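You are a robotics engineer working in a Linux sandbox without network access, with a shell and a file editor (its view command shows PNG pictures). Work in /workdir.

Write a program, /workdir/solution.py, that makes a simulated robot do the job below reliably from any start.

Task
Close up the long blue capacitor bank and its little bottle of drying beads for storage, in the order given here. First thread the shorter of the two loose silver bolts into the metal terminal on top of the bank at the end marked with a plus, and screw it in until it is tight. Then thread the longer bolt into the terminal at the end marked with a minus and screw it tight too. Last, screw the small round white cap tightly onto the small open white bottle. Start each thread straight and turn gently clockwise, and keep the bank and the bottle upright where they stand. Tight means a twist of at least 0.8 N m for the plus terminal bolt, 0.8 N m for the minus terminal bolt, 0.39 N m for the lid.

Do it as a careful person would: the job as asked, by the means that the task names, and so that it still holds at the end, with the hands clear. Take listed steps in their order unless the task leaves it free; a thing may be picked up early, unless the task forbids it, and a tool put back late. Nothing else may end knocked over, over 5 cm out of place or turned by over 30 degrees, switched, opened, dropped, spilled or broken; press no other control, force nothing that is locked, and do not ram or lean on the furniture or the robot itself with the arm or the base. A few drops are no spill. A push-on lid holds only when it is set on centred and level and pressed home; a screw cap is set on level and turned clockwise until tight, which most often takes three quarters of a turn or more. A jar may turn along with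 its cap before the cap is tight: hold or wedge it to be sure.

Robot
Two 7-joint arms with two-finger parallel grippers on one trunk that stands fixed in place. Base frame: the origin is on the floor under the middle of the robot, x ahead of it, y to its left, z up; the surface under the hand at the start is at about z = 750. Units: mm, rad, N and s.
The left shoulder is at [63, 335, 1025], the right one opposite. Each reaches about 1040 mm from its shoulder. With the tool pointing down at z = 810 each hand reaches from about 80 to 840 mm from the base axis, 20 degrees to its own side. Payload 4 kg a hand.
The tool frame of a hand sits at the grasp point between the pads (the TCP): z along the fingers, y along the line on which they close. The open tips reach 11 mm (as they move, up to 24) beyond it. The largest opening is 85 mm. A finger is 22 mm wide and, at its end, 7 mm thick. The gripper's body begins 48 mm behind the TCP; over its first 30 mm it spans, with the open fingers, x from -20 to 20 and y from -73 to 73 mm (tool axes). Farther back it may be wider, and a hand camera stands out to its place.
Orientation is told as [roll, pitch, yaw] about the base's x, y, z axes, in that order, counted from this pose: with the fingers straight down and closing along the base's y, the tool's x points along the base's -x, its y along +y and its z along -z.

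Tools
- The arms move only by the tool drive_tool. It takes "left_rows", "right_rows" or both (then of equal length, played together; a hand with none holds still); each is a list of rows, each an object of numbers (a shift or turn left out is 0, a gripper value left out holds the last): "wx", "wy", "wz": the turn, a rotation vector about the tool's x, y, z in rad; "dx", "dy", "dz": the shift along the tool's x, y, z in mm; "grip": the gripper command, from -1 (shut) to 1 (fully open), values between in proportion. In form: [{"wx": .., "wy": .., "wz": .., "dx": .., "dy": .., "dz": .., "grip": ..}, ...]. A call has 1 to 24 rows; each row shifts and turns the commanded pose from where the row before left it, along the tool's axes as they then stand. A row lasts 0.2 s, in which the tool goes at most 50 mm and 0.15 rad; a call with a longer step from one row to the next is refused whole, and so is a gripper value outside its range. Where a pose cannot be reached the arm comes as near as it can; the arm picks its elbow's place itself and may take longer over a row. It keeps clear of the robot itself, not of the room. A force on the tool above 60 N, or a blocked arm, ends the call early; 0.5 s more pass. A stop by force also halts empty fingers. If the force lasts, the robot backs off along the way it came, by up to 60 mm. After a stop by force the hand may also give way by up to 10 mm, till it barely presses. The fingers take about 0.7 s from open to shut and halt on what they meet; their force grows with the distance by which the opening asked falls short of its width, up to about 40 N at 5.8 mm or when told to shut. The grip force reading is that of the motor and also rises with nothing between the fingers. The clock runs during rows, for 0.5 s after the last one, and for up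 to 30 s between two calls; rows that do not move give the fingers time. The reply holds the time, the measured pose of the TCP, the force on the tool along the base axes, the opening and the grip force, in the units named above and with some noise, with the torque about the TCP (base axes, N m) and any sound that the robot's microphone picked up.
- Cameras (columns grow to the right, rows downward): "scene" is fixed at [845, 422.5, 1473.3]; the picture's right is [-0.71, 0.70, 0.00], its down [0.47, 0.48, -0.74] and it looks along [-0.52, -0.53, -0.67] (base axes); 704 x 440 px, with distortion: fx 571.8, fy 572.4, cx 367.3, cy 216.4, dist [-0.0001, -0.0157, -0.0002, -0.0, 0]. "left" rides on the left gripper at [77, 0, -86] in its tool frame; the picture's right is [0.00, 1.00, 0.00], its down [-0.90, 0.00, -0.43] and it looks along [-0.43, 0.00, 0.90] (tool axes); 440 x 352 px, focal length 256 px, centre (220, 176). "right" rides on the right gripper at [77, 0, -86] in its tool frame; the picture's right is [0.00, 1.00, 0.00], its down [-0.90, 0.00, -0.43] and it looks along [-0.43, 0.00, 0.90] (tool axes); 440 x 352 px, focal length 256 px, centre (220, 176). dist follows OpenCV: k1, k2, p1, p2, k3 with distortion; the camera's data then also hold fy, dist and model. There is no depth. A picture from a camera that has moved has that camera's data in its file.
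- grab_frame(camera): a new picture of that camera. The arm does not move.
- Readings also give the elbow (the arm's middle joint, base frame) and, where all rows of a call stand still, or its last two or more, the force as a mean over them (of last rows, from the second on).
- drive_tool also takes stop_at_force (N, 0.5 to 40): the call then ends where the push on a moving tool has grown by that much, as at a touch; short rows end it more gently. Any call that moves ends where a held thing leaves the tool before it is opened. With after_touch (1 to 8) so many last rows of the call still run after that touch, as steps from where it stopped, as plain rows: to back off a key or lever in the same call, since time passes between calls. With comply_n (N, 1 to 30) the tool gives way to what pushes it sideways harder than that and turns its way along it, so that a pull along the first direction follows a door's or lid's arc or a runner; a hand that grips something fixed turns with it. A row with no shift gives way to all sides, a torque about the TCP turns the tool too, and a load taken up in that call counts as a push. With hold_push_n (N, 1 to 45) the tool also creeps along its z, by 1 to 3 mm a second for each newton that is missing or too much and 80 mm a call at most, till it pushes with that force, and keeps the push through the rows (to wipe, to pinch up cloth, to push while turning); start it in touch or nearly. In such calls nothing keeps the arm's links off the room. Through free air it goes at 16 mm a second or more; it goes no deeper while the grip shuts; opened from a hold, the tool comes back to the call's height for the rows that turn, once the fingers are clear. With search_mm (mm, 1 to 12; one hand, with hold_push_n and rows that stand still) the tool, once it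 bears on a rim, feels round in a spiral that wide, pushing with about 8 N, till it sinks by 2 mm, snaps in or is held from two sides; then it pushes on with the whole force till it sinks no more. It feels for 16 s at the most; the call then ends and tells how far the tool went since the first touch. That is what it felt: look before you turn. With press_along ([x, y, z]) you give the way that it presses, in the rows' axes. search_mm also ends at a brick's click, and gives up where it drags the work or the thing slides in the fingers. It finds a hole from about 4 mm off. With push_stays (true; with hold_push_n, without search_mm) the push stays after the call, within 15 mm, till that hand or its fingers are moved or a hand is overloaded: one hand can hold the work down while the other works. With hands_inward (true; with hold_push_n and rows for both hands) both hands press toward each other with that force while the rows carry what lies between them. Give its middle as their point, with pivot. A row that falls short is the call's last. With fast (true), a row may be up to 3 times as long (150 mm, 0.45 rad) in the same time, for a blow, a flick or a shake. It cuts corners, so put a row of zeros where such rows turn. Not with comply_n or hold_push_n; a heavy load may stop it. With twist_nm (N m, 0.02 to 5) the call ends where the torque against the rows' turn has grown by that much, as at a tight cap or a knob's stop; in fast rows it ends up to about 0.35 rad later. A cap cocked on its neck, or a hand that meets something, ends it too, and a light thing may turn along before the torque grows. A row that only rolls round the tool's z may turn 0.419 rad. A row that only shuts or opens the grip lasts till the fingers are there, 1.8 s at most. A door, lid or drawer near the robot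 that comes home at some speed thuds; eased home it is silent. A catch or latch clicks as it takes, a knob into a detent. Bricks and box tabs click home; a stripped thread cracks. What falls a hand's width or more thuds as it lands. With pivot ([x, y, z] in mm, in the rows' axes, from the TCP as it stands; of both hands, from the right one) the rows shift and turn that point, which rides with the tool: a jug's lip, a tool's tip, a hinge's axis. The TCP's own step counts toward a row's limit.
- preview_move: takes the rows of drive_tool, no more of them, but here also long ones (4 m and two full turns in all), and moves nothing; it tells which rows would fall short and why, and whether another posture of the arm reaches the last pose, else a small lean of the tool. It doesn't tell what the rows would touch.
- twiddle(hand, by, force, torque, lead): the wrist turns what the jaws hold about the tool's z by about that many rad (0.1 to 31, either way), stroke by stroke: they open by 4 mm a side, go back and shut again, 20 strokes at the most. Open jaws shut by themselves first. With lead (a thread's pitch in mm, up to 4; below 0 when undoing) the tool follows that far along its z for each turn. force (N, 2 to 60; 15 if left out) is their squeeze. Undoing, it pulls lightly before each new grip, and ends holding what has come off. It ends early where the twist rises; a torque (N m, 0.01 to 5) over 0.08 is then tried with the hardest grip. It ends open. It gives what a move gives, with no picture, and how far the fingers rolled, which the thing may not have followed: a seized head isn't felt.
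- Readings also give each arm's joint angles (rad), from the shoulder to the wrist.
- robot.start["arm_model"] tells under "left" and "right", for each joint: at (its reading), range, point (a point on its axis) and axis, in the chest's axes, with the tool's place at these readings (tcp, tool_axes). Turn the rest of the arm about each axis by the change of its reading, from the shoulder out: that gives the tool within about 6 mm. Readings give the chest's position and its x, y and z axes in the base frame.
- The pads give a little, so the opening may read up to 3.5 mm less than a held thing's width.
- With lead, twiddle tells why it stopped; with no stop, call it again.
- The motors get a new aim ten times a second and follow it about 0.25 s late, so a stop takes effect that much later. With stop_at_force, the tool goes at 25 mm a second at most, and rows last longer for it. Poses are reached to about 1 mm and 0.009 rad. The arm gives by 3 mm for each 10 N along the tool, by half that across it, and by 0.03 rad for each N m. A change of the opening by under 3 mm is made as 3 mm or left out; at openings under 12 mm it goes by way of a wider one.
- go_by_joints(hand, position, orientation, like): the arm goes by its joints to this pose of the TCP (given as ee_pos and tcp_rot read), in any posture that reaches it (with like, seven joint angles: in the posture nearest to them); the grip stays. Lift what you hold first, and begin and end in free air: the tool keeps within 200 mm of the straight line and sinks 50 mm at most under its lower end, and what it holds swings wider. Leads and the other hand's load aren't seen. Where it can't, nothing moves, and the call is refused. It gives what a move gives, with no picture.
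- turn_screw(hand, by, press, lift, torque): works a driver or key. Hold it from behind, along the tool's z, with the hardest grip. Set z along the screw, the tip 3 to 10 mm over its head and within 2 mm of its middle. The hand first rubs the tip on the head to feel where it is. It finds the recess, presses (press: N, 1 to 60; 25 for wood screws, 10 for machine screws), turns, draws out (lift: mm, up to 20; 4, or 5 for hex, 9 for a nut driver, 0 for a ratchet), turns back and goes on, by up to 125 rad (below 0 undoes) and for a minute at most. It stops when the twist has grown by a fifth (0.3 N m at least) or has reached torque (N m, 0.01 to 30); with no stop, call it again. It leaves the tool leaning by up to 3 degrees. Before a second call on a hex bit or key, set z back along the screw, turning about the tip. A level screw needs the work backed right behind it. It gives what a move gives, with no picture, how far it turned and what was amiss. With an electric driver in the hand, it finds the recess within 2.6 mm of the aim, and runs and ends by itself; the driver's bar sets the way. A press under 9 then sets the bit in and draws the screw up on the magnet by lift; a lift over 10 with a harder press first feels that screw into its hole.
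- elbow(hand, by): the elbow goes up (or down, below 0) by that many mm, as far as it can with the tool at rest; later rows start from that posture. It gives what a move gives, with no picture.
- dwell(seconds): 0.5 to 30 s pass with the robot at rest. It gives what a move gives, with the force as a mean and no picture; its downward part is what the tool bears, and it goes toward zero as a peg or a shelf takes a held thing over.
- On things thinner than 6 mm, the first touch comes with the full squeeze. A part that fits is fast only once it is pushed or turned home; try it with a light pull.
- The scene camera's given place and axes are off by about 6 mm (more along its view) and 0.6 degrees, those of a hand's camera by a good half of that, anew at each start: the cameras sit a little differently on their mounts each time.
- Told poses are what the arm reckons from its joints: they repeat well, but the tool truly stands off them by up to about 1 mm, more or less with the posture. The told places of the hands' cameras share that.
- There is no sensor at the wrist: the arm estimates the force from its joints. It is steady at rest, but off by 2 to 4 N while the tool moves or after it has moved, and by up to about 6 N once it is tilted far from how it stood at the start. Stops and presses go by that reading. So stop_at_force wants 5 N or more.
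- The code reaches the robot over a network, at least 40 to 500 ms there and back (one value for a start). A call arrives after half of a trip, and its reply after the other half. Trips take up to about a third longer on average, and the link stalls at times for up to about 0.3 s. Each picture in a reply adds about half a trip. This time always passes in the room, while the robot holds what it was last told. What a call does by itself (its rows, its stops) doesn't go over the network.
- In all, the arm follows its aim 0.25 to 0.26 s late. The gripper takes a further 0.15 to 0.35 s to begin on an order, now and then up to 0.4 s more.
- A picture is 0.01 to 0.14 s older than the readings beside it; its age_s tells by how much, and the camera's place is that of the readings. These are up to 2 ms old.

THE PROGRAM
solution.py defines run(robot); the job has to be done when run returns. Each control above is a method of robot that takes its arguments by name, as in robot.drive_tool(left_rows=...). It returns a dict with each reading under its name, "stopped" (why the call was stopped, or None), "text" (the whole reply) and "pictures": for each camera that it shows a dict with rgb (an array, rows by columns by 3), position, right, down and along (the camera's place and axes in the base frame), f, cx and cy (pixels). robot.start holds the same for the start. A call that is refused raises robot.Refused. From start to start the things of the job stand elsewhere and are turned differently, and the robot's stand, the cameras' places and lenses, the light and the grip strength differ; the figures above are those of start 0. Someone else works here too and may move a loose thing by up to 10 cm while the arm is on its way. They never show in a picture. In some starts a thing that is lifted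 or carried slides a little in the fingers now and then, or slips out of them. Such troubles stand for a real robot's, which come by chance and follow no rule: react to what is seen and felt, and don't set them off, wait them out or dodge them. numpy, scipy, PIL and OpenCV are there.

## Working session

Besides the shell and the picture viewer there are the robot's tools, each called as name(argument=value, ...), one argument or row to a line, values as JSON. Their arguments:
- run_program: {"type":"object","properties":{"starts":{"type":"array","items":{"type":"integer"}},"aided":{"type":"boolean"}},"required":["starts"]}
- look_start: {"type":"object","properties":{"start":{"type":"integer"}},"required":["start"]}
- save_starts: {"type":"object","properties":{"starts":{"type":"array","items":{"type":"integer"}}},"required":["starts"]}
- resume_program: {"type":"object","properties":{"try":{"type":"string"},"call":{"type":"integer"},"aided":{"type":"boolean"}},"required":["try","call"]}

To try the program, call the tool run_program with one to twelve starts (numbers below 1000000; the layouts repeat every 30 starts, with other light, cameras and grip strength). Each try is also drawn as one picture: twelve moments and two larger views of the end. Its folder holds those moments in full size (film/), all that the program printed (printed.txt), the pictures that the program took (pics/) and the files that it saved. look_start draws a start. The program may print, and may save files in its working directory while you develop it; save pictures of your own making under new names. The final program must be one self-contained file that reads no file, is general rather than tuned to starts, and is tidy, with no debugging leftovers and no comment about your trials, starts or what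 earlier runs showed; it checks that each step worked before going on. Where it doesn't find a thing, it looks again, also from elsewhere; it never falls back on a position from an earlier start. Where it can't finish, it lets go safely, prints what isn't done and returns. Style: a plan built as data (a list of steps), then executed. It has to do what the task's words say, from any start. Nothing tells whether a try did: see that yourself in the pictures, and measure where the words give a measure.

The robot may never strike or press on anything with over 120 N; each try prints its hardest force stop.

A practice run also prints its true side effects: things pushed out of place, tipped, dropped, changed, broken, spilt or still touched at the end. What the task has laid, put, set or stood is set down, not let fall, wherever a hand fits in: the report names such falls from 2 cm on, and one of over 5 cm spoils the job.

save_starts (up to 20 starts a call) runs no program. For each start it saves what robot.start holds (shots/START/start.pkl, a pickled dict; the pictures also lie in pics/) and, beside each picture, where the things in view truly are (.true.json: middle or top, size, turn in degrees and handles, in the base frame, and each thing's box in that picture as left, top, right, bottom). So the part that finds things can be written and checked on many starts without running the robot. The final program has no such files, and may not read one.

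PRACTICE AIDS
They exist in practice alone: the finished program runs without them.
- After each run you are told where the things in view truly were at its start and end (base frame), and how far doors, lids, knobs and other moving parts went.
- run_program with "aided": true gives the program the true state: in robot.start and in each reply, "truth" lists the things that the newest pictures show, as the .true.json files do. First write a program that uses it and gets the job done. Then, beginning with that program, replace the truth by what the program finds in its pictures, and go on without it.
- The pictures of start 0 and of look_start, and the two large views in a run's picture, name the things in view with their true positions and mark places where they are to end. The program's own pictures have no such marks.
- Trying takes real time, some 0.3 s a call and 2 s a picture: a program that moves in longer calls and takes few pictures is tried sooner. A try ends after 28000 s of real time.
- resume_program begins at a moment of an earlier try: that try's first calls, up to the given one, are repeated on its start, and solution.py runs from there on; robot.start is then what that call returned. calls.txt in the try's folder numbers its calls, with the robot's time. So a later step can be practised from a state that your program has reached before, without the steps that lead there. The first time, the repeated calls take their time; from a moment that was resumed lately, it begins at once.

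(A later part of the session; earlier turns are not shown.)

```bash
cd /workdir/dev; cat p_arm.py; sed -n 280,306p p_job.py
```

```text
BODY_BALLS = np.array(
    [(0, 51, -62, 17), (0, -51, -62, 17), (0, 0, -62, 20), (0, 0, -125, 42), (80, 0, -100, 24), (0, 0, -175, 46), (55, 0, -160, 30)]
    + [(43 * np.cos(t), 43 * np.sin(t), -92, 11) for t in np.arange(12) * np.pi / 6])
JOINT_FREEDOM = np.array([1, 1, 0.1, 1, 1, 1, 1])


def off_line(points, start, end):
    """Level offset of points from the line between start and end."""
    along, offset = np.subtract(end, start)[:2], points[..., :2] - start[:2]
    return offset - np.clip(offset @ along / (along @ along + 1e-9), 0, 1)[..., None] * along


def beside(points, start, end):
    return np.linalg.norm(off_line(points, start, end), axis=-1)


def clearance(balls, posts, table=True):
    """Least gap between balls (x, y, z, radius) and upright posts and walls or the table."""
    gap = balls[..., 2] - (TABLE if table else -np.inf)
    for start, end, radius, top in posts:
        out, above = beside(balls, start, end) - radius, balls[..., 2] - top
        gap = np.minimum(gap, np.where((out > 0) & (above > 0), np.hypot(out, above), np.maximum(out, above)))
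    return (gap - balls[..., 3]).min(-1)


def hand_balls(position, axes, opening):
    """Balls that fill the hand: first four for the fingers, then the body with its camera."""
    fingers = [(0, side * (opening / 2 + out), z, 11) for side in (1, -1) for out, z in [(-2, 8), (19, -23)]]
    balls = np.r_[fingers, BODY_BALLS]
    centres = position[..., None, :] + balls[:, :3] @ np.swapaxes(axes, -1, -2)
    return np.concatenate([centres, np.broadcast_to(balls[:, 3:], centres.shape[:-1] + (1,))], -1)


def roll_pitch_yaw(axes):
    return Rotation.from_matrix(axes @ np.diag([-1.0, 1.0, -1.0])).as_euler("xyz").tolist()


def row(shift=(0, 0, 0), rotation=(0, 0, 0)):
    return dict(zip(("dx", "dy", "dz", "wx", "wy", "wz"), map(float, (*shift, *rotation))))


def grip_row(opening):
    return {"grip": float(np.clip(opening / 42.5 - 1, -1, 1))}


class Link:
    """The line to the robot, with the newest readings."""

    def __init__(self, robot):
        self.robot, self.readings = robot, robot.start

    def call(self, tool, **arguments):
        try:
            self.readings = getattr(self.robot, tool)(**arguments)
        except self.robot.Refused as reason:
            raise Setback(f"the robot refused: {reason}") from reason
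        return self.readings

    def drive(self, rows, **options):
        """Play rows ({arm: rows}); tells whether the call was stopped early."""
        count = max(map(len, rows.values()))
        for first in range(0, count, 24):
            part = {f"{arm.name}_rows": (own + [{}] * (count - len(own)))[first:first + 24] for arm, own in rows.items()}
            if self.call("drive_tool", **part, **options)["stopped"]:
                return True
        return False


class Arm:
    """One arm with its joint model, its gripper and its camera."""

    def __init__(self, link, name):
        self.link, self.name, self.camera_error, self.load = link, name, np.zeros(6), None
        start = link.robot.start
        model, chest, axes = start["arm_model"][name], np.array(start["chest position"]), np.array(start["chest axes"])
        self.rest, self.limits = np.array(model["at"]), np.array(model["range"]).T
        self.pivots, self.hinges = np.array(model["point"]) @ axes + chest, np.array(model["axis"]) @ axes
        self.rest_tcp, self.rest_axes = np.array(model["tcp"]) @ axes + chest, rigid(np.array(model["tool_axes"]) @ axes).T
        self.shoulder, self.spin = self.pivots[1], np.sign(self.hinges[6] @ self.rest_axes[:, 2])
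        berth = np.array([480.0, 1.75 * self.shoulder[1], SWING_HEIGHT])
        self.berth = berth, pointing(self.facing(berth))

    def read(self, what):
        return np.array(self.link.readings[f"{self.name}_{what}"], float)

    @property
    def position(self):
        return self.read("ee_pos")

    @property
    def axes(self):
        return Rotation.from_euler("xyz", self.read("tcp_rot")).as_matrix() @ np.diag([-1.0, 1.0, -1.0])

    @property
    def opening(self):
        return float(self.read("opening"))

    @property
    def hanging(self):
        """How far a held thing may reach below the fingertips, should it slide."""
        return self.load.hanging if self.load else 0.0

    def still_holds(self):
        return self.load is not None and self.opening > self.load.width - 5

    def check_load(self):
        if self.load and not self.still_holds():
            raise Setback(f"the {self.load.name} slipped from the fingers")

    def view(self):
        return View(self.link.robot.grab_frame(camera=self.name)["pictures"][self.name], self.camera_error)

    @property
    def angle(self):
        """The bearing of the camera's side of the hand."""
        return bearing(np.cross(self.axes[:, 1], -UP))

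    def twist(self, point):
        """The clockwise torque that the hand puts on what it holds, about the upright line through point."""
        return self.read("wrist_torque")[2] + np.cross(self.position - point, self.read("contact_force"))[2] / 1000

    def facing(self, point):
        return bearing(point - self.shoulder)

    def ease(self, position, axes):
        """Zero for a pose out of reach, else about one: less if the arm has to stretch or fold far."""
        stretch = np.linalg.norm(position - WRIST_BACK * axes[..., 2] - self.shoulder, axis=-1)
        return ramp(stretch, STRETCH[0], 300) * (stretch < STRETCH[1]) * (1 - 0.1 * ramp(stretch, 450, STRETCH[1]))

    def frames(self, joints):
        """TCP, tool axes, joint pivots and joint hinges for each row of joint angles."""
        rotation, shift, pivots, hinges = np.eye(3)[None], np.zeros((len(joints), 3)), [], []
        for pivot, hinge, angles in zip(self.pivots, self.hinges, (joints - self.rest).T):
            pivots.append(rotation @ pivot + shift)
            rotation = rotation @ turn(np.outer(angles, hinge))
            hinges.append(rotation @ hinge)
            shift = pivots[-1] - rotation @ pivot
        return rotation @ self.rest_tcp + shift, rotation @ self.rest_axes, np.stack(pivots, 1), np.stack(hinges, 1)

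    def solve(self, positions, axes, joints, rounds=40):
        """Joint angles that reach the poses from the given ones, and which of them do."""
        for _ in range(rounds):
            tcp, tool, pivots, hinges = self.frames(joints)
            error = np.c_[(positions - tcp) / 400, turn_of(axes @ np.swapaxes(tool, 1, 2))]
            moves = np.concatenate([np.cross(hinges, tcp[:, None] - pivots) / 400, hinges], -1) * JOINT_FREEDOM[:, None]
            step = (moves @ np.linalg.solve(np.swapaxes(moves, 1, 2) @ moves + 0.002 * np.eye(6), error[..., None]))[..., 0]
            step /= np.maximum(abs(step).max(1, keepdims=True) / 0.4, 1)
            joints = np.clip(joints + step * JOINT_FREEDOM, self.limits[0] + 0.04, self.limits[1] - 0.04)
        return joints, abs(error).max(1) < 0.004

    def follow(self, poses, scatter):
        """Joint angles along a series of poses, sought from a raised elbow, and which series are reached."""
        position, axes = poses[0]
        joints = scatter + [0, 0.6, 0, 1.6, 0, 0.6, 0]
        facing = self.facing(position - WRIST_BACK * axes[..., 2])
        joints[:, 0] -= self.spin * facing
        joints[:, 6] -= self.spin * wrap(bearing(np.cross(axes[..., 1], -UP)) - facing)
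        series, reached = [], True
        for pose in poses:
            joints, there = self.solve(*pose, joints)
            reached = reached & there & (abs(joints - series[-1]).max(1) < 1.8 if series else True)
            series.append(joints)
        return series, reached

    def slack(self, series):
        return np.min([np.minimum(joints - self.limits[0], self.limits[1] - joints).min(1) for joints in series], 0)

    def link_balls(self, joints):
        """Balls that fill the upper arm, the forearm and the wrist."""
        pivots = self.frames(joints)[2]
        centres = np.stack([pivots[:, i] + share * (pivots[:, j] - pivots[:, i])
                            for i, j, count in ((1, 3, 6), (3, 5, 5), (5, 6, 3)) for share in np.arange(count) / count][3:], 1)
        return np.concatenate([centres, np.full(centres.shape[:-1] + (1,), 50.0)], -1)

    def rows_to(self, position, axes, step=40.0):
        """Rows for a straight move; the wrist rolls the way that its last joint allows."""
        start, now = self.position, self.axes
        change = now.T @ axes
        roll = np.arctan2(change[1, 0] - change[0, 1], change[0, 0] + change[1, 1])
        swing = turn_of(change @ turn(-roll * UP))
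        last = self.read("joint angles")[6] + self.spin * (roll - now[2, 2] * wrap(self.facing(position) - self.facing(start)))
        roll += self.spin * (wrap(last) - last)
        count = int(max(np.linalg.norm(position - start) / step, np.hypot(roll, np.linalg.norm(swing)) / 0.14)) + 1
        path = [now @ turn(swing * i / count) @ turn(roll * UP * i / count) for i in range(count + 1)]
        return [row(a.T @ (position - start) / count, turn_of(a.T @ b)) for a, b in zip(path, path[1:])]

    def rows_about(self, point, angle, sink=0.0, step=0.14):
        """Rows that turn the tool clockwise about the upright line through point."""
        count = int(abs(angle) / step) + 1
        offset = self.position - point
        shift = turn(-angle / count * UP) @ offset - offset - sink / count * UP
        return [row(shift @ self.axes, -angle / count * UP @ self.axes)] * count

    def drive(self, rows, **options):
        return self.link.drive({self: rows}, **options)

    def turn_about(self, point, angle, sink=0.0, **options):
        """Turn clockwise about the upright line through point; gives how far the hand got."""
        before = self.angle
        self.drive(self.rows_about(point, angle, sink), **options)
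        return wrap(before - self.angle - angle / 2) + angle / 2

    def move(self, position, axes=None, step=40.0, within=None, **options):
        """Go straight to a pose; with within, correct until the TCP is that near."""
        axes = self.axes if axes is None else axes
        for _ in range(4):
            if self.drive(self.rows_to(position, axes, step) + [{}], **options):
                raise Setback(f"the {self.name} hand was {self.link.readings['stopped']}")
            miss = np.linalg.norm(self.position - position)
            if miss < (within or 4.0):
                break
        if miss > 8:
            raise OutOfReach(f"the {self.name} hand cannot reach {np.round(position)}")

    def glide(self, path):
        """Go through a series of poses that lie close together."""
        self.drive([row((path[0][0] - self.position) @ self.axes / 6)] * 6)
        self.check_load()
        rows = [row(a.T @ (there - here), turn_of(a.T @ b)) for (here, a), (there, b) in zip(path, path[1:])]
        if self.drive(rows, stop_at_force=15):
            raise Setback(f"the {self.name} hand was {self.link.readings['stopped']}")

    def feel_down(self, most, force=5.0):
        """Go down until the fingertips, or what they hold, meet something; tells whether they did."""
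        self.check_load()
        count = min(int(most), 24)
        touched = self.drive([row(-most / count * UP @ self.axes)] * count, stop_at_force=force)
        self.check_load()
        return touched

    def touch_down(self, most):
        if not self.feel_down(most):
            raise Setback(f"the {self.name} hand met nothing on its way down")

    def rise(self, height):
        count = int(height / 10) + 1
        self.drive([row(height / count * UP @ self.axes)] * count + [{}])

    def grip(self, opening):
        self.drive([grip_row(opening), {}, {}])
        return self.opening

    def take(self, what, width, tolerance=2.5):
        if abs(self.grip(0) - width) > tolerance:
            raise Setback(f"the {self.name} hand missed the {what}")

    def let_go(self):
        held, self.load = self.load, None
        if held or self.read("grasp_force") > 5 or self.opening < 5:
            self.grip(self.opening + 14)

    def swing_to(self, position, axes, joints):
        """Change over to a planned posture in free air; tells whether the robot did."""
        try:
            self.link.call("go_by_joints", hand=self.name, position=position.tolist(),
                           orientation=roll_pitch_yaw(axes), like=joints.tolist())
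        except Setback:
            return False
        return np.linalg.norm(self.position - position) < 15

    def swing_upright(self, position, axes):
        """Go to a pose in free air with the elbow raised, where all joints have room."""
        joints = self.follow([(position[None], axes[None])], np.zeros((1, 7)))[0][0][0]
        if abs(joints - self.read("joint angles")).max() < 0.9 or not self.swing_to(position, axes, joints):
            self.move(position, axes)
            turned = arm.turn_about(hole, stroke, PITCH * stroke / (2 * np.pi))
            self.to_turn[bolt] = 0.0 if turned < stroke / 4 else self.to_turn[bolt] - turned
            st(arm, f"  stroke tw {arm.twist(hole):.2f} {yaws(self, arm)[:3]}")  #D
            arm.grip(31)
        arm.rise(35)
        self.places[terminal] = at_height(sight(arm.view(), "washer", at_height(hole, SEAT_Z), 9, WASHER_RADIUS), TERMINAL_Z)

    def take_stance(self, point, without, ways, liking=np.ones_like):
        """Choose how both hands work at point, and swing the holding one in, a little short of it."""
        for ignored in (without, without + ["clutter"]):
            posts = self.posts(ignored) + TRUNK
            found = [stance for hold, turnings in ways for stance in stances(self.arms, posts, point, hold, turnings, liking)]
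            while found:
                stance = max(found, key=by_score)
                holder, hold = stance.holder, stance.hold
                self.park(stance.turner)
                self.park(holder)
                holder.grip(hold.opening)
                say("  stance", stance.merit, holder.name, np.degrees(stance.angle), np.degrees(np.array(stance.turning[:3])), stance.joints, stance.gateway)  #D
                if holder.swing_to(*side_pose(point, stance.angle, hold, BACK_OFF, SWING_HEIGHT - hold.low), stance.joints):
                    self.stance = stance, point
                    holder.move(*side_pose(point, stance.angle, hold, BACK_OFF, 70))
                    holder.move(*side_pose(point, stance.angle, hold, BACK_OFF, 12), stop_at_force=15)
                    return stance
                found = [other for other in found if abs(other.joints - stance.joints).max() > 0.3]
        raise Setback("the arms find no way to work there together")
```

```bash
cd /workdir; grep -a -A1 "twists" runs/090_start372/printed.txt | cut -c1-260 | head -50; ls dev | tr '\n' ' '
```

```text
bak bak10 bak2 bak3 bak4 bak5 bak6 bak7 bak8 bak9 base0.py bot.pkl ch1.py ch10.py ch11.py ch2.py ch3.py ch4.py ch5.py ch6.py ch7.py ch8.py ch9.py common.py d_truth.py e1.py e10.py e11.py e12.py e13.py e14.py e2.py e20.py e21.py e22.py e23.py e24.py e25.py e3.py e30.py e31.py e32.py e33.py e4.py e40.py e41.py e42.py e43.py e44.py e48.py e5.py e50.py e51.py e6.py e60.py e61.py e62.py e63.py e64.py e65.py e66.py e67.py e68.py e69.py e7.py e70.py e71.py e72.py e8.py e9.py ed.py final.sh held.pkl ident.py kin0.py kk.sh lib.py lying.pkl m1.py m2.py mk.sh mkbot.py mkheld.py mont.py old_job.py old_job2.py p_arm.py p_find.py p_fit.py p_head.py p_job.py p_plan.py p_see.py p_table.py pv.py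 sc0.png sc12.png sc18.png sc24.png sc6.png sumry.sh t.png t1.py t10.py t11.py t12.py t13.py t14.py t15.py t16.py t17.py t18.py t19.py t2.py t20.py t21.py t22.py t23.py t24.py t25.py t26.py t27.py t28.py t29.py t3.py t30.py t31.py t32.py t33.py t34.py t35.py t36.py t4.py t40.py t41.py t42.py t43.py t44.py t45.py t46.py t5.py t50.py t51.py t6.py t60.py t61.py t62.py t63.py t64.py t65.py t66.py t67.py t68.py t69.py t7.py t70.py t8.py t9.py tw.py tw2.py tw3.py v40.py v41.py v42.py v46.py v48.py v51.py vis0.py 
```

```bash
cd /workdir; ls runs/090_start372; for f in e62 e63 e64 e65 e66 e67 e68 e69; do echo "== $f"; head -c 900 dev/$f.py; done; cat dev/mk.sh; cat dev/d_truth.py | head -70
```

```text
calls.txt
film
film.png
log.txt
pics
printed.txt
solution.py
trace.txt
== e62

def run(robot):
    job=Job(robot); hook(job,robot)
    holder,t=sorted(job.arms,key=lambda a:abs(a.axes[2,2]))
    holder.move(holder.position-70*heading(holder.angle)+12*UP)
    p0=t.position; p=p0.copy(); ax=pointing(t.angle-0.2); first=[]
    def yaw():
        y=yaws(job,t); c=np.array([x['centre'] for x in job.raw[-1]['truth'] if x['name']=='plus terminal bolt'][0]); first.append(c)
        p[:2]=(p0+c-first[0])[:2]
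        return y[0]-y[2]
    def reset():
        t.grip(40); t.move(p,ax,within=0.5)
        for i in range(3):
            t.grip(0); t.drive([row(rotation=(0,0,-0.05))]*4+[{}]); t.grip(40); t.move(p,ax,within=0.5)
            if yaw()>254: break
        return yaw()
    def trial(tag,up,opening,angle,step,press=0,**kw):
        y0=reset(); t.move(p+up*UP,ax@turn(-angle/2*UP),within=0.5); ys=[]
        for i in range(2):
            t.grip(opening); o=t.opening
     == e63

def run(robot):
    job=Job(robot); hook(job,robot)
    h,t=sorted(job.arms,key=lambda a:abs(a.axes[2,2]))
    p=t.position
    def s(tag):
        print(tag,'t',((t.position-p)@B).round(1).tolist(),(t.read('contact_force')@B).round().tolist(),t.opening,float(t.read('grasp_force')),'h',(h.read('contact_force')@B).round().tolist(),h.opening,float(h.read('grasp_force')),(job.link.readings['stopped'] or '')[:40])
    t.rise(60); ax=pointing(h.angle); y=ax[:,1]; B=np.c_[ax[:,0],y,UP]
    t.move(t.position,ax,within=0.5); t.grip(50); h.grip(0)
    t.move(p+20*UP+14*y,ax,within=0.5); s('in')
    for i in range(14):
        t.drive([row((0,1,0))]*2+[{}]*2); s('push')
        if abs(t.read('contact_force')@y)>18: break
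    for d in (1,1,1,-1,-1,-1,-1,-1,-1,1,1,1):
        t.drive([row((0,0,d))]*3); s('slide')
    for i in range(14):
        t.drive([row((0,1,0))]*2+[{}]*2); s('push')
        if== e64

def run(robot):
    job=Job(robot); hook(job,robot)
    h,t=sorted(job.arms,key=lambda a:abs(a.axes[2,2]))
    u=heading(h.angle); B=np.c_[u,np.cross(UP,u),UP]
    h.grip(0); t.grip(0)
    for arm,k in ((t,1),(h,0)):
        other=job.other(arm); R=[]; d=B[:,k]; r0=(arm.position-other.position)@d
        def step(s):
            job.link.drive({arm:[row(s*d@arm.axes)]*3,other:[row(-s*d@other.axes)]*3})
            R.append([10*((arm.position-other.position)@d-r0),arm.read('contact_force')@d,other.read('contact_force')@d])
        for s in (1,-1):
            for i in range(26):
                step(s)
                if s*R[-1][0]>(45 if s>0 else 25) or abs(R[-1][1])>52: break
        while R[-1][1]>2: step(1)
        for r in np.array(R).T: print(k,*r.round().astype(int).tolist())
== e65

def run(robot):
    job=Job(robot); hook(job,robot)
    holder,turner=sorted(job.arms,key=lambda a:abs(a.axes[2,2]))
    hold=WASHER_HOLDS[0][0]
    ct=at_height(turner.position,SEAT_Z)
    ch=at_height(holder.position+holder.axes@[-PAD_HALF_WIDTH,0,FINGERTIP]-hold.past*heading(holder.angle),SEAT_Z)
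    C={holder:ch,turner:ct}; A={a:a.angle for a in job.arms}
    def yaw():
        y=yaws(job,turner); return y[0]-y[2]
    def sweep(grip,rest,size=0.04):
        job.link.drive({a:[grip_row(grip),{},{}] for a in C}); R=[]
        for i in range(int(0.45/size)):
            job.link.drive({a:a.rows_about(C[a],size,step=size+0.001)+[{}]*rest for a in C}); R.append([a.twist(C[a]) for a in C])
        job.link.drive({a:[grip_row(40),{},{}] for a in C})
        job.link.drive({a:a.rows_about(C[a],wrap(a.angle-A[a]))+[{}] for a in C})
        R=np.array(R); print(grip,rest,size,yaw(),R.mean(0).== e66

def run(robot):
    job=Job(robot); hook(job,robot)
    holder,turner=sorted(job.arms,key=lambda a:abs(a.axes[2,2]))
    hold=WASHER_HOLDS[0][0]
    ct=at_height(turner.position,SEAT_Z)
    ch=at_height(holder.position+holder.axes@[-PAD_HALF_WIDTH,0,FINGERTIP]-hold.past*heading(holder.angle),SEAT_Z)
    C={holder:ch,turner:ct}; home={a:(a.position,a.axes) for a in C}
    def sweep(arms,grip,level=None):
        job.link.drive({a:[grip_row(grip),{},{}] for a in arms})
        s=job.link.drive({a:a.rows_about(C[a],0.4 if level is None else 0.2,step=0.03) for a in arms},**(dict(twist_nm=level) if level else {}))
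        why=job.link.readings['stopped']; T=sum(a.twist(C[a]) for a in arms)
        job.link.drive({a:[grip_row(40),{},{}] for a in arms})
        job.link.drive({a:a.rows_about(C[a],wrap(a.angle-bearing(np.cross(home[a][1][:,1],-UP))))+[{}] for a in arms})
        for a in arms: == e67

def run(robot):
    job=Job(robot); hook(job,robot)
    holder,turner=sorted(job.arms,key=lambda a:abs(a.axes[2,2]))
    hold=WASHER_HOLDS[0][0]
    ct=at_height(turner.position,SEAT_Z)
    ch=at_height(holder.position+holder.axes@[-PAD_HALF_WIDTH,0,FINGERTIP]-hold.past*heading(holder.angle),SEAT_Z)
    home={a:(a.position,a.axes) for a in job.arms}; C={holder:ch,turner:ct}; A={a:a.angle for a in job.arms}
    def yaw(tag):
        y=yaws(job,turner); print(tag,y[0]-y[2],y[2],end='; ')
    def back(opening):
        job.link.drive({holder:[grip_row(40),{},{}],turner:[grip_row(opening),{},{}]})
        job.link.drive({a:a.rows_about(C[a],wrap(a.angle-A[a]))+[{}] for a in job.arms})
        holder.move(*home[holder],within=0.6)
    def sweep(top,rows=23,press=0,opening=40,fly=()):
        for a in C:
            if a not in fly: a.grip(0)
        if press: turner.drive([{}]*4,hold_push_n=== e68

def run(robot):
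    job=Job(robot); hook(job,robot)
    holder,turner=sorted(job.arms,key=lambda a:abs(a.axes[2,2]))
    hold=WASHER_HOLDS[0][0]
    ct=at_height(turner.position,SEAT_Z)
    ch=at_height(holder.position+holder.axes@[-PAD_HALF_WIDTH,0,FINGERTIP]-hold.past*heading(holder.angle),SEAT_Z)
    home={a:(a.position,a.axes) for a in job.arms}; C={holder:ch,turner:ct}; A={a:a.angle for a in job.arms}
    def yaw(tag):
        y=yaws(job,turner); print(tag,y[0]-y[2],y[2],end='; ')
    def back(opening):
        job.link.drive({holder:[grip_row(40),{},{}],turner:[grip_row(opening),{},{}]})
        job.link.drive({a:a.rows_about(C[a],wrap(a.angle-A[a]))+[{}] for a in job.arms})
        holder.move(*home[holder],within=0.6)
    def sweep(top,rows=23,press=0,opening=40,fly=()):
        for a in C:
            if a not in fly: a.grip(0)
        if press:
            for i in range(7):
 == e69

def run(robot):
    job=Job(robot); hook(job,robot)
    holder,turner=sorted(job.arms,key=lambda a:abs(a.axes[2,2]))
    hold=WASHER_HOLDS[0][0]
    ct=at_height(turner.position,SEAT_Z)
    ch=at_height(holder.position+holder.axes@[-PAD_HALF_WIDTH,0,FINGERTIP]-hold.past*heading(holder.angle),SEAT_Z)
    C={holder:ch,turner:ct}; A={a:a.angle for a in C}; P={a:a.position for a in C}
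    def back():
        job.link.drive({a:[grip_row(40),{},{}] for a in C})
        job.link.drive({a:a.rows_about(C[a],wrap(a.angle-A[a]))+[{}] for a in C})
    for i in range(3):
        job.link.drive({a:[grip_row(0),{},{}] for a in C}); job.link.drive({a:a.rows_about(C[a],0.44,step=0.03) for a in C}); back()
    for grip,l0,n in ((0,0.48,16),(40,0.08,8)):
        level={a:l0 for a in C}; L=[]
        for i in range(n):
            job.link.drive({a:[grip_row(grip),{},{}] for a in C}); L.append([round(level#!/bin/bash
cd /workdir/dev; cat p_head.py p_see.py p_fit.py p_find.py p_arm.py p_plan.py p_table.py p_job.py d_truth.py "$@" > ../solution.py
import pickle
LOG=open('log.txt','w') if __name__!='lib' else None
def truth_places(job):
    T={}
    for t in job.link.robot.start.get('truth',[]): T[t['name']]=t
    for o in job.raw:
        for t in o.get('truth',[]): T[t['name']]=t
    b=T['supercapacitor bank']; u=heading(np.radians(b['yaw'])); c=np.array(b['centre'])
    job.places={'plus':at_height(c-159.2*u,893),'minus':at_height(c+166.8*u,893),'short bolt':at_height(T['plus terminal bolt']['centre'],759.3),'long bolt':at_height(T['minus terminal bolt']['centre'],759.3),'cap':at_height(T['lid']['centre'],762),'bottle':at_height(T['silica gel bottle']['centre'],814)}
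    return T
def hook(job,robot):
    job.raw=[]; g=robot.grab_frame
    class P:
        def __getattr__(s,k): return getattr(robot,k)
        def grab_frame(s,camera):
            o=g(camera=camera); job.raw.append(o); return o
    job.link.robot=P()
    c=job.link.call; f=open('trace.txt','w')
    def call(tool,**k):
        try: o=c(tool,**k)
        except Setback as e: print('REFUSED',tool,k if tool!='drive_tool' else '',str(e)[:400],file=f,flush=True); raise
        for h in ('left','right'):
            if h+'_rows' in k or k.get('hand')==h:
                print(o['t'],tool[:5],h[0],len(k.get(h+'_rows',[])),o[h+'_ee_pos'],np.round(np.degrees(o[h+'_tcp_rot'])).astype(int).tolist(),np.round(o[h+'_joint angles'],1).tolist(),'el',np.round(o[h+'_elbow']).astype(int).tolist(),'F',o[h+'_contact_force'],o[h+'_opening'],(o['stopped'] or '')[:90],extra(o) or '',file=f,flush=True)
        return o
    job.link.call=call
def st(arm,tag): say(tag,arm.position,'yaw',np.degrees(arm.read('tcp_rot')),'F',arm.read('contact_force'),'T',arm.read('wrist_torque'),arm.opening,(arm.link.readings['stopped'] or '')[:20], extra(arm.link.readings))
def extra(o): return [l for l in o['text'].split('\n') if l and not l.startswith(('stops so far','left_','right_','chest','t:','left joints allow','right joints allow','stopped'))]
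def tr(job,cam,*names):
    o=job.link.robot.grab_frame(camera=cam)
    for t in o.get('truth',[]):
        if any(n in t['name'] for n in names): say('      truth',t['name'],t['centre'],t.get('yaw'),t.get('tilt'))
def verbose(job,*arms):
    c=job.link.call
    def call(tool,**k):
        o=c(tool,**k)
        for a in arms: st(a,'    . '+a.name[0])
        return o
    job.link.call=call

def say(*a):
    print(*[np.round(x, 2).tolist() if isinstance(x, np.ndarray) else round(float(x), 2) if isinstance(x, float) else x for x in a], file=LOG, flush=True)
def yaws(job, arm):
    if 'truth' not in job.link.robot.start: return np.zeros(5)
    names=['plus terminal bolt','minus terminal bolt','supercapacitor bank','lid','silica gel bottle']
    T={t['name']:t for t in job.link.robot.grab_frame(camera=arm.name).get('truth',[])}
    return np.array([T[n]['yaw'] if n in T else np.nan for n in names])

SHOTS=[]
def keep(job,arm,label,**more):
    o=job.link.robot.grab_frame(camera=arm.name); p=dict(o['pictures'][arm.name])
    p['png']=cv2.imencode('.png',np.asarray(p.pop('rgb')))[1]
    T={t['name']:t for t in o.get('truth',[])}
    SHOTS.append(dict(label=label,picture=p,error=arm.camera_error,position=arm.position,axes=arm.axes,truth=T,arm=arm.name,centre=arm.load and arm.load.centre,**more))
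    pickle.dump(SHOTS,open('data.pkl','wb'))
    return T
```

```bash
cd /workdir; grep -a -E "twists|stroke tw|STEP.*tight" runs/090_start372/log.txt | sed -E 's/^  stroke tw ([-0-9.]+) (\[[^]]*\]).*/  stroke \1 \2/' | cut -c1-220 | head -60
```

```text
  stroke -0.02 [161.  nan 122.]
  stroke -0.09 [-19.  nan 122.]
  stroke -0.03 [161.  nan 122.]
  stroke -0.03 [-19.  nan 122.]
  stroke -0.10 [161.  nan 122.]
  stroke 0.10 [-19.  nan 122.]
  stroke -0.10 [162.  nan 122.]
  stroke -0.06 [-19.  nan 122.]
  stroke 0.05 [162.  nan 122.]
  stroke -0.19 [-18.  nan 122.]
  stroke -0.00 [-175.   nan  122.]
  stroke -0.03 [-175.   nan  122.]
STEP 556.4 tighten the short bolt
   twists [-0.56, -0.66, -0.46, -0.19, -0.36, -0.49, -0.64, -0.6, -0.42, -0.35, -0.37] peak -0.12 [0.0, 0.1] [-174.0, nan, 122.0, nan, 163.0]
   twists [0.47, 0.28, 0.51, 0.93, 0.79, 0.46, 0.4, 0.43, 0.66, 0.78, 0.77] peak 0.74 [35.7, 35.7] [176.0, nan, 122.0, nan, 163.0]
   twists [0.35, 0.66, 0.67, 0.84, 0.81, 1.02, 0.86, 0.98, 0.38, 0.81, 0.9] peak 0.96 [35.6, 35.8] [174.0, nan, 122.0, nan, 163.0]
   twists [0.37, 0.22, 0.4, 0.7, 1.05, 0.97, 0.89, 0.9, 0.83, 0.28, 0.66] peak 0.97 [36.0, 36.0] [174.0, nan, 122.0, nan, 163.0]
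   twists [0.78, 0.28, 0.22, 0.61, 0.74, 0.98, 0.51, 0.74, 0.81, 0.79, 0.64] peak 0.78 [35.9, 35.3] [173.0, nan, 122.0, nan, 163.0]
   twists [0.51, 0.65, 0.66, 0.56, 0.53, 0.94, 0.66, 0.61, 0.8, 0.53, 0.83] peak 0.73 [35.8, 35.7] [173.0, nan, 122.0, nan, 163.0]
   twists [0.83, 0.66, 0.33, 0.39, 0.81, 0.81, 0.65, 0.95, 0.96, 0.41, 0.91] peak 0.85 [35.5, 35.7] [173.0, nan, 122.0, nan, 163.0]
   twists [0.77, 0.26, 0.79, 0.64, 1.28, 1.08, 0.92, 0.94, 1.14, 0.86, 0.92] peak 1.1 [35.5, 36.0] [173.0, nan, 122.0, nan, 163.0]
  stroke -0.08 [  nan -154.  122.]
  stroke 0.07 [ nan  26. 122.]
  stroke 0.03 [  nan -154.  122.]
  stroke 0.12 [ nan  26. 122.]
  stroke 0.04 [  nan -154.  122.]
  stroke 0.02 [ nan  25. 122.]
  stroke 0.09 [  nan -155.  122.]
  stroke -0.21 [ nan  26. 122.]
  stroke 0.12 [  nan -154.  122.]
  stroke -0.07 [ nan  26. 122.]
  stroke 0.23 [  nan -130.  122.]
  stroke 0.28 [  nan -130.  122.]
STEP 1148.5 tighten the long bolt
   twists [0.04, -0.17, -0.32, 0.04, -0.37, -0.58, -0.42, -0.44, -0.49, -0.44, -0.64] peak 0.01 [0.1, 0.0] [173.0, -129.0, 122.0, 90.0, 163.0]
   twists [0.49, 0.49, 0.36, 0.72, 0.64, 0.87, 0.88, 0.77, 0.88, 0.4, 0.63] peak 0.84 [35.8, 35.7] [173.0, -141.0, 121.0, 90.0, 163.0]
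   twists [0.59, 0.37, 0.71, 0.6, 0.63, 0.67, 0.81, 0.52, 0.34, 0.41, 0.26] peak 0.7 [35.7, 36.5] [173.0, -141.0, 121.0, 90.0, 163.0]
   twists [0.56, 0.49, 0.44, 0.34, 0.64, 0.67, 0.86, 0.49, 0.65, 0.2, 0.47] peak 0.72 [35.9, 36.1] [173.0, -142.0, 121.0, 90.0, 163.0]
   twists [0.48, 0.14, 0.28, 0.06, 0.57, 0.79, 0.88, 0.64, 0.57, 0.73, 0.58] peak 0.77 [35.4, 35.5] [173.0, -142.0, 121.0, 90.0, 163.0]
   twists [0.6, 0.49, 0.68, 0.35, 0.72, 0.41, 0.82, 0.67, 0.8, 0.77, 0.75] peak 0.77 [35.6, 36.4] [173.0, -142.0, 121.0, 90.0, 163.0]
   twists [0.23, 0.37, 0.56, 0.26, 1.03, 0.61, 0.63, 0.54, 0.05, 0.41, 0.47] peak 0.76 [35.8, 35.9] [173.0, -142.0, 121.0, 90.0, 163.0]
   twists [0.74, 0.51, 0.18, 0.27, 0.81, 0.67, 0.71, 0.47, 0.53, 0.69, 0.91] peak 0.73 [36.1, 35.5] [173.0, -142.0, 122.0, 90.0, 163.0]
STEP 1560.6 screw the cap tight
   twists [0.12, 0.08, 0.04, 0.01, -0.03, 0.03] peak 0.08 [0.0, 35.3] [nan, -141.0, 122.0, 148.0, 163.0]
   twists [-0.03, 0.07, 0.01, 0.04, -0.03, -0.09, 0.01, 0.08, 0.11, 0.0, -0.02, -0.02, -0.06, -0.12] peak 0.07 [35.9, 35.1] [nan, -141.0, 122.0, -40.0, 163.0]
   twists [0.38, 0.43, 0.4, 0.51, 0.53, 0.68] peak 0.57 [35.9, 35.3] [nan, -141.0, 122.0, -118.0, 161.0]
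```

```bash
cd /workdir; cat dev/p_table.py; cat dev/e62.py dev/e67.py
```

```text
class Table:
    """What is known of the things on the table, and how the arms get about among them and look at them."""

    def __init__(self, robot):
        self.link = Link(robot)
        self.arms = Arm(self.link, "left"), Arm(self.link, "right")
        self.places, self.mounted, self.homes, self.lost, self.lying = {}, {}, {}, {}, {}
        self.clutter, self.pictures, self.first_bare, self.surveys, self.bottle_lie = [], [], None, 0, 0.0

    def other(self, arm):
        return self.arms[arm is self.arms[0]]

    def posts(self, without=()):
        """What stands on the table, as upright posts and walls: start, end, radius, top."""
        sizes = {name: (WASHER_RADIUS, length - WASHER_UP) for name, length in BOLT_LENGTH.items()}
        sizes.update(cap=(CAP_RADIUS, 0.0), bottle=(BOTTLE_AXES[0], 10.0))
        places = {**self.places, **{name: self.places[base] + WASHER_UP * UP for name, base in self.mounted.items()}}
        posts = [(places[name], places[name], radius, places[name][2] + rise)
                 for name, (radius, rise) in sizes.items() if name in places and name not in without]
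        if "plus" in places:
            unseen = max(BOLT_LENGTH.get(name, 0.0) for name in ["bank", *self.lost])
            posts.append((places["plus"], places["minus"], BANK_RADIUS, TERMINAL_Z + unseen))
        return posts + ([] if "clutter" in without else [(point, point, 8.0, TABLE + 110) for point in self.clutter])

    def floor(self, start, end):
        """The lowest TCP height at which an empty upright hand passes from start to end."""
        path = np.linspace(start, end, 20)
        tops = [top for a, b, radius, top in self.posts() if beside(path, a, b).min() < radius + 110]
        return max(tops + [TABLE + 70 if "plus" in self.places else TERMINAL_Z]) + FINGERTIP + 12

    def travel(self, arm, position, axes, **options):
        """Up, across and down."""
        height = self.floor(arm.position, position) + arm.hanging
        if arm.position[2] < height - 3:
            arm.move(at_height(arm.position, height))
        if position[2] < height - 3:
            arm.move(at_height(position, height), axes)
        arm.move(position, axes, **options)

    def park(self, arm):
        if apart(arm.position, arm.berth[0]) > 20:
            with contextlib.suppress(OutOfReach):
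                self.travel(arm, *arm.berth)
            arm.swing_upright(*arm.berth)

    def views(self):
        return [View(picture, arm.camera_error) for arm, picture in self.pictures]

    def look(self, arm):
        """A new view past wide open fingers, kept for the search for things."""
        if arm.opening < WIDEST - 5:
            arm.grip(WIDEST)
        view = arm.view()
        self.pictures.append((arm, view.picture))
        return view

    def look_closely(self, point, slant, arm=None, low=False):
        """Two views of point from either side. Near the bank they run along its wall; low ones are taken from beside it."""
        arm = arm or min(self.arms, key=lambda arm: apart(arm.shoulder, point))
        self.park(self.other(arm))
        away, views = off_line(point, self.places["plus"], self.places["minus"]), []
        angle = bearing(away) if BANK_RADIUS < np.linalg.norm(away) < 160 else arm.facing(point) + 0.5 * np.sin(self.surveys - 1)
        beside_wall = at_height(point + max(0, BANK_RADIUS + 100 - np.linalg.norm(away)) * heading(angle), TABLE + 130)
        for side in (-1, 1):
            axes = pointing(angle + side * QUARTER)
            for above in [beside_wall] * low + [at_height(point, self.floor(point, point) + 25)]:
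                place = above + (slant * (above[2] - CAMERA[2] - point[2]) - CAMERA[0]) * axes[:, 0]
                place += min(0, FARTHEST_LOOK - apart(place, arm.shoulder)) * heading(arm.facing(place))
                if arm.ease(place, axes) and clearance(hand_balls(place, axes, WIDEST), self.posts() + TRUNK) > 15:
                    break
            with contextlib.suppress(OutOfReach):
                self.travel(arm, place, axes)
            views.append(self.look(arm))
        return views

    def survey(self):
        """Take pictures from high above; each further survey takes them from other places."""
        self.pictures = []
        if not self.surveys:
            for arm in self.arms:
                self.pictures.append((arm, self.link.robot.start["pictures"][arm.name]))
                arm.swing_upright(*arm.berth)
        shift = min(self.surveys, 1) * heading(2.4 * self.surveys)
        self.surveys += 1
        for arm, outlooks in zip(self.arms, OUTLOOKS):
            self.park(self.other(arm))
            for x, y, degrees in outlooks:
                with contextlib.suppress(OutOfReach):
                    self.travel(arm, [x, y, SWING_HEIGHT + 10] + 40 * shift, pointing(np.radians(degrees) + 0.5 * shift[1]))
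                self.look(arm)

    def find_cap(self):
        """Find the cap on the table or, once it has been handled, on the bottle."""
        views = self.views()
        score, place = max(candidates(views, "cap") + [(0.0, None)], key=by_score)
        say("  cap", score, place)  #D
        if score > 0.35:
            self.places["cap"] = place
            self.mounted.pop("cap", None)
            self.lost.pop("cap", None)
        elif "cap" not in self.places and "cap" not in self.mounted:
            if "bottle" not in self.places or support(views, "capped bottle", at_height(self.places["bottle"], CAPPED_Z)) < 0.25:
                raise Setback("the cap is not to be seen")
            self.mounted["cap"] = "bottle"

    def calibrate(self, hand):
        """Find how a hand's camera sits on its mount by looking at the cap from six sides."""
        arm = self.arms[hand == "right"]
        self.park(self.other(arm))
        cap, views, centres = self.places["cap"], [], []
        for side, back, aside, rise in [(1, 60, 0, 120), (1, 10, -60, 0), (1, 10, 60, 0), (-1, 10, -60, 0), (-1, 10, 60, 0), (-1, 60, 0, 120)]:
            axes = pointing(arm.facing(cap) + side * QUARTER)
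            self.travel(arm, at_height(cap - axes @ [back, aside, 0], self.floor(cap, cap) + rise), axes)
            views.append(self.look(arm))
            centres.append(sight(views[-1], "cap", cap, 25, CAP_RADIUS))
        error, cap, misfit = mount_error(views, centres)
        say("CAL", hand, error * [1, 1, 1, 1000, 1000, 1000], cap, misfit)  #D
        if misfit > 1.0:
            raise Setback("the sightings of the cap disagree")
        arm.camera_error, self.places["cap"] = error, cap

    def find_bank(self):
        """Find both terminals; once their signs are known, each keeps the name of the nearer old place."""
        views, known = self.views(), [self.places[end] for end in ("plus", "minus") if end in self.places]
        found = candidates(views, "terminal") + (candidates(views, "washer") if known else [])
        say("  bank", [(round(float(s), 2), p.round().tolist()) for s, p in found if s > 0.12])  #D
        pairs = [(one * two, a, b) for one, a in found for two, b in found
                 if min(one, two) > 0.15 and abs(apart(a, b) - TERMINAL_SPAN) < 8
                 and (not known or apart(a, known[0]) < apart(b, known[0]))]
        if pairs:
            ends = max(pairs, key=by_score)[1:]
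            if not known or max(map(apart, ends, known)) > 4:
                self.places["plus"], self.places["minus"] = (at_height(end, TERMINAL_Z) for end in ends)
        elif not any(score > 0.3 and apart(place, end) < 4 for score, place in found for end in known):
            raise Setback("the bank's terminals are not to be seen")

    def read_signs(self):
        ends = [self.places["plus"], self.places["minus"]]
        bars = [cross_bar(self.look_closely(end, 0.55), end, other) for end, other in (ends, ends[::-1])]
        say("  signs", np.array(bars))  #D
        if max(bars) < 0.35 or min(bars) > 0.5 * max(bars):
            raise Setback("the signs on the bank cannot be told apart")
        self.places["plus"], self.places["minus"] = ends if bars[0] > bars[1] else ends[::-1]

    def find_bottle(self):
        """Try the likeliest spots, and the bottle's last known place."""
        views, capped = self.views(), "cap" in self.mounted
        found = [bottle_match(views, place, capped) for place in spots(views, "capped bottle" if capped else "bottle")]
        say("  bottles", sorted([(round(float(s), 2), p[:2].round().tolist()) for s, p, _ in found], reverse=True)[:3])  #D
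        likely = [place for score, place, _ in sorted(found, key=by_score, reverse=True)[:3] if score > 0.1]
        if not any(map(self.bottle_at, likely + [place for name, place in self.places.items() if name == "bottle"])):
            raise Setback("the bottle is not to be seen")

    def bottle_at(self, place):
        """Look from close by whether the bottle is at place; if so, note where and how it stands."""
        score, mouth, lie = bottle_match(self.look_closely(place, STEEP), place, "cap" in self.mounted)
        say("  bottle", place, score, mouth, np.degrees(lie))  #D
        if score > 0.35:
            self.places["bottle"], self.bottle_lie = mouth, lie
        return score > 0.35

    def look_where_lost(self, name):
        """Take pictures on both sides of where a thing left the fingers."""
        if name in self.lost:
            across = np.cross(UP, unit(self.places["plus"] - self.places["minus"]))
            for side in (-70, 70):
                self.look_closely(at_height(self.lost[name], TABLE) + side * across, SLANT)

    def bolt_spots(self, views, bolt):
        """Whether it would stand there, and the points to try for a bolt: upright on the table and, once work has begun, otherwise."""
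        def ranked(points, z, search):
            found = [bolt_match(views, at_height(point, z), BOLT_LENGTH[bolt], search=search)[:2] for point in points]
            return distinct([match for match in found if match[0] > 0.11], 12)

        yield True, ranked(spots(views, "bolt"), TABLE, 8)
        if self.homes:
            yield False, fresh_spots(self.first_bare, views, self.lost.get(bolt, self.homes[bolt]))
            yield True, ranked(np.linspace(self.places["plus"], self.places["minus"], 8), BANK_TOP, 25)

    def vacant(self, foot):
        """Whether a loose bolt may be at foot: not where something else is known to be."""
        if any(apart(foot, start) < 25 for start, end, _, _ in self.posts(["clutter"]) if start is end):
            return False
        from_wall = beside(foot, self.places["plus"], self.places["minus"]) - BANK_RADIUS
        if from_wall < 40:
            return from_wall > -3 or foot[2] > TABLE
        return not self.homes or self.first_bare[table_cells(foot, 15)].mean() > 0.4

    def find_bolt(self, bolt):
        """Find a bolt by its outline."""
        if bolt in self.mounted:
            return
        self.places.pop(bolt, None)
        self.look_where_lost(bolt)
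        for upright, feet in self.bolt_spots(self.views(), bolt):
            if any(self.bolt_at(bolt, foot, upright) for foot in list(filter(self.vacant, feet))[:4]):
                return
        raise Setback(f"the {bolt} is not to be seen")

    def bolt_at(self, bolt, foot, upright):
        """Look from close by whether this bolt, not the one of the other length, is at foot; if so, note where and how."""
        views = self.look_closely(foot, SLANT) if upright else self.look_closely(foot, STEEP, low=True)
        washers, qualities = zip(*(fit_outline(view, foot + (BOLT_LENGTH[bolt] - WASHER_UP) * UP, 25, WASHER_RADIUS) for view in views))
        if not upright and min(qualities) > 0.7 and apart(*washers) < 3:
            return self.note_bolt(bolt, at_height(washers[0], TABLE), -UP)
        matches = {name: bolt_match(views, foot, length, upright, 8 if upright else 45) for name, length in BOLT_LENGTH.items()}
        say("  " + bolt, upright, foot, {k: round(float(v[0]), 2) for k, v in matches.items()})  #D
        score, foot, axis = matches.pop(bolt)
        least = max(0.22 if upright and foot[2] < BANK_TOP else 0.25, matches.popitem()[1][0] + 0.08 * upright)
        if score < least or score < 0.35 and not self.vacant(foot):
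            return False
        if upright and np.mean([fit_outline(view, foot + WASHER_UP * UP, 3, WASHER_RADIUS)[1] for view in views]) < 0.3:
            return False
        return self.note_bolt(bolt, foot, axis)

    def note_bolt(self, bolt, foot, axis):
        self.places[bolt], self.lying[bolt] = foot + WASHER_UP * UP, axis
        self.lost.pop(bolt, None)
        if axis[2] > 0.5:
            del self.lying[bolt]
        return True

    def find_clutter(self):
        """Note where other things stand and, the first time, where the bolts do and where the table is bare but for them."""
        if not self.homes:
            self.homes = {bolt: self.places[bolt] for bolt in BOLT_LENGTH}
            self.first_bare = np.any([bare_table(self.views())[1], *(table_cells(home, 50) for home in self.homes.values())], 0)
        points = other_things(self.views(), self.places.get("cap", self.places["bottle"]))
        for start, end, radius, _ in self.posts(["clutter"]):
            points = points[beside(points, start, end) > radius + 42]
        self.clutter = list(points)
        say("  clutter", len(points), {k: v.round(1).tolist() for k, v in self.places.items()})  #D

def run(robot):
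    job=Job(robot); hook(job,robot)
    holder,t=sorted(job.arms,key=lambda a:abs(a.axes[2,2]))
    holder.move(holder.position-70*heading(holder.angle)+12*UP)
    p0=t.position; p=p0.copy(); ax=pointing(t.angle-0.2); first=[]
    def yaw():
        y=yaws(job,t); c=np.array([x['centre'] for x in job.raw[-1]['truth'] if x['name']=='plus terminal bolt'][0]); first.append(c)
        p[:2]=(p0+c-first[0])[:2]
        return y[0]-y[2]
    def reset():
        t.grip(40); t.move(p,ax,within=0.5)
        for i in range(3):
            t.grip(0); t.drive([row(rotation=(0,0,-0.05))]*4+[{}]); t.grip(40); t.move(p,ax,within=0.5)
            if yaw()>254: break
        return yaw()
    def trial(tag,up,opening,angle,step,press=0,**kw):
        y0=reset(); t.move(p+up*UP,ax@turn(-angle/2*UP),within=0.5); ys=[]
        for i in range(2):
            t.grip(opening); o=t.opening
            if press: t.drive([{}]*3,hold_push_n=press); kw=dict(hold_push_n=press)
            n=int(angle/step+0.999); t.drive([row(rotation=(0,0,angle/n))]*n,**kw)
            ys.append((round(float(t.twist(p)),2),t.read('contact_force').round().tolist(),(t.position-p).round(1).tolist(),o,t.opening,(job.link.readings['stopped'] or '')[:30]))
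            if press: t.rise(press*0.3)
            t.grip(40); ys.append(float(yaw())); t.move(p+up*UP,ax@turn(-angle/2*UP),within=0.5)
        print(tag,y0,*ys,(p-p0)[:2],flush=True)
    trial('hex',40.2,0,1.6,0.07)
    trial('hex quick',40.2,0,1.6,0.41)
    trial('hex fast',40.2,0,1.6,0.45,fast=True)
    trial('hex press 20',40.2,0,1.6,0.07,20)
    trial('hex press 40',40.2,0,1.6,0.07,40)
    trial('flange + tips 40',8,0,0.7,0.05,40)

def run(robot):
    job=Job(robot); hook(job,robot)
    holder,turner=sorted(job.arms,key=lambda a:abs(a.axes[2,2]))
    hold=WASHER_HOLDS[0][0]
    ct=at_height(turner.position,SEAT_Z)
    ch=at_height(holder.position+holder.axes@[-PAD_HALF_WIDTH,0,FINGERTIP]-hold.past*heading(holder.angle),SEAT_Z)
    home={a:(a.position,a.axes) for a in job.arms}; C={holder:ch,turner:ct}; A={a:a.angle for a in job.arms}
    def yaw(tag):
        y=yaws(job,turner); print(tag,y[0]-y[2],y[2],end='; ')
    def back(opening):
        job.link.drive({holder:[grip_row(40),{},{}],turner:[grip_row(opening),{},{}]})
        job.link.drive({a:a.rows_about(C[a],wrap(a.angle-A[a]))+[{}] for a in job.arms})
        holder.move(*home[holder],within=0.6)
    def sweep(top,rows=23,press=0,opening=40,fly=()):
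        for a in C:
            if a not in fly: a.grip(0)
        if press: turner.drive([{}]*4,hold_push_n=press,push_stays=True); print('F',turner.read('contact_force'),end=' ')
        R={holder:[dict(r) for r in holder.rows_about(ch,0.44,step=0.44/(rows-0.5))]+[{}],turner:[row(rotation=-top/rows*UP@turner.axes) for i in range(rows)]+[{}]}
        for a in fly: R[a][0]['grip']=-1.0
        job.link.drive(R)
        if press: print('F',turner.read('contact_force'),end=' '); turner.rise(press*0.3)
        back(opening)
    yaw('start')
    for i in range(3): sweep(0.44); yaw('slow')
    for i in range(4): sweep(0.44,6,fly=[turner]); yaw('fly t')
    for i in range(4): sweep(0.44,6,fly=[holder]); yaw('fly h')
    p,ax=home[turner]
    turner.move(at_height(p,p[2]+40.2),ax,within=0.5)
    for i in range(3): sweep(1.3,opening=25); yaw('hex')
    for i in range(3): sweep(2.4,6,opening=25); yaw('hex quick')
    for press in (20,20,35,35):
        turner.move(at_height(p,p[2]+40.2),ax,within=0.5)
        sweep(1.3,press=press,opening=25); yaw(f'hex press {press}')
```

```bash
cd /workdir/dev; cat tw3.py | head -40; cd /workdir; (cd dev; python3 tw3.py 2>&1 | cut -c1-160 | tail -70)
```

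```text
import re,sys,glob,numpy as np
nan=np.nan; D=[]
for d in sorted(sum((glob.glob(f'/workdir/runs/{r}_start*') for r in sys.argv[1:]),[])):
    for b in open(d+'/log.txt').read().split('STEP'):
        if 'tighten the' in b.split('\n')[0]:
            k=0 if 'short' in b.split('\n')[0] else 1
            rows=[(eval(m[0]),float(m[1]),eval(m[2]),eval(m[3])) for m in re.findall(r'twists (\[.*?\]) peak (\S+) (\[.*?\]) (\[.*?\])',b)]
            if len(rows)<3: continue
            y0=rows[0][3][k]-rows[0][3][2]
            for i,r in enumerate(rows[1:]):
                if len(r[0])==11: D.append((i,rows[1][2][0],(y0-(rows[-1][3][k]-rows[-1][3][2])+180)%360-180,*r[0]))
D=np.array(D); np.set_printoptions(linewidth=200,suppress=True)
for first in (True,False):
    for lo,hi in ((27,32),(32,36),(36,40),(40,50)):
        s=D[((D[:,0]==0)==first)&(D[:,1]>=lo)&(D[:,1]<hi)]
        print('first' if first else 'later',lo,len(s),np.nanmean(s[:,2]).round(1),s[:,3:].mean(0).round(2))
for g in range(10,17):
    s=D[(D[:,0]>0)&(D[:,2]==g)]; print('gain',g,len(s),s[:,3:].mean(0).round(2))
Traceback (most recent call last):
  File "/workdir/dev/tw3.py", line 15, in <module>
    s=D[((D[:,0]==0)==first)&(D[:,1]>=lo)&(D[:,1]<hi)]
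          ~^^^^^
IndexError: too many indices for array: array is 1-dimensional, but 2 were indexed
```

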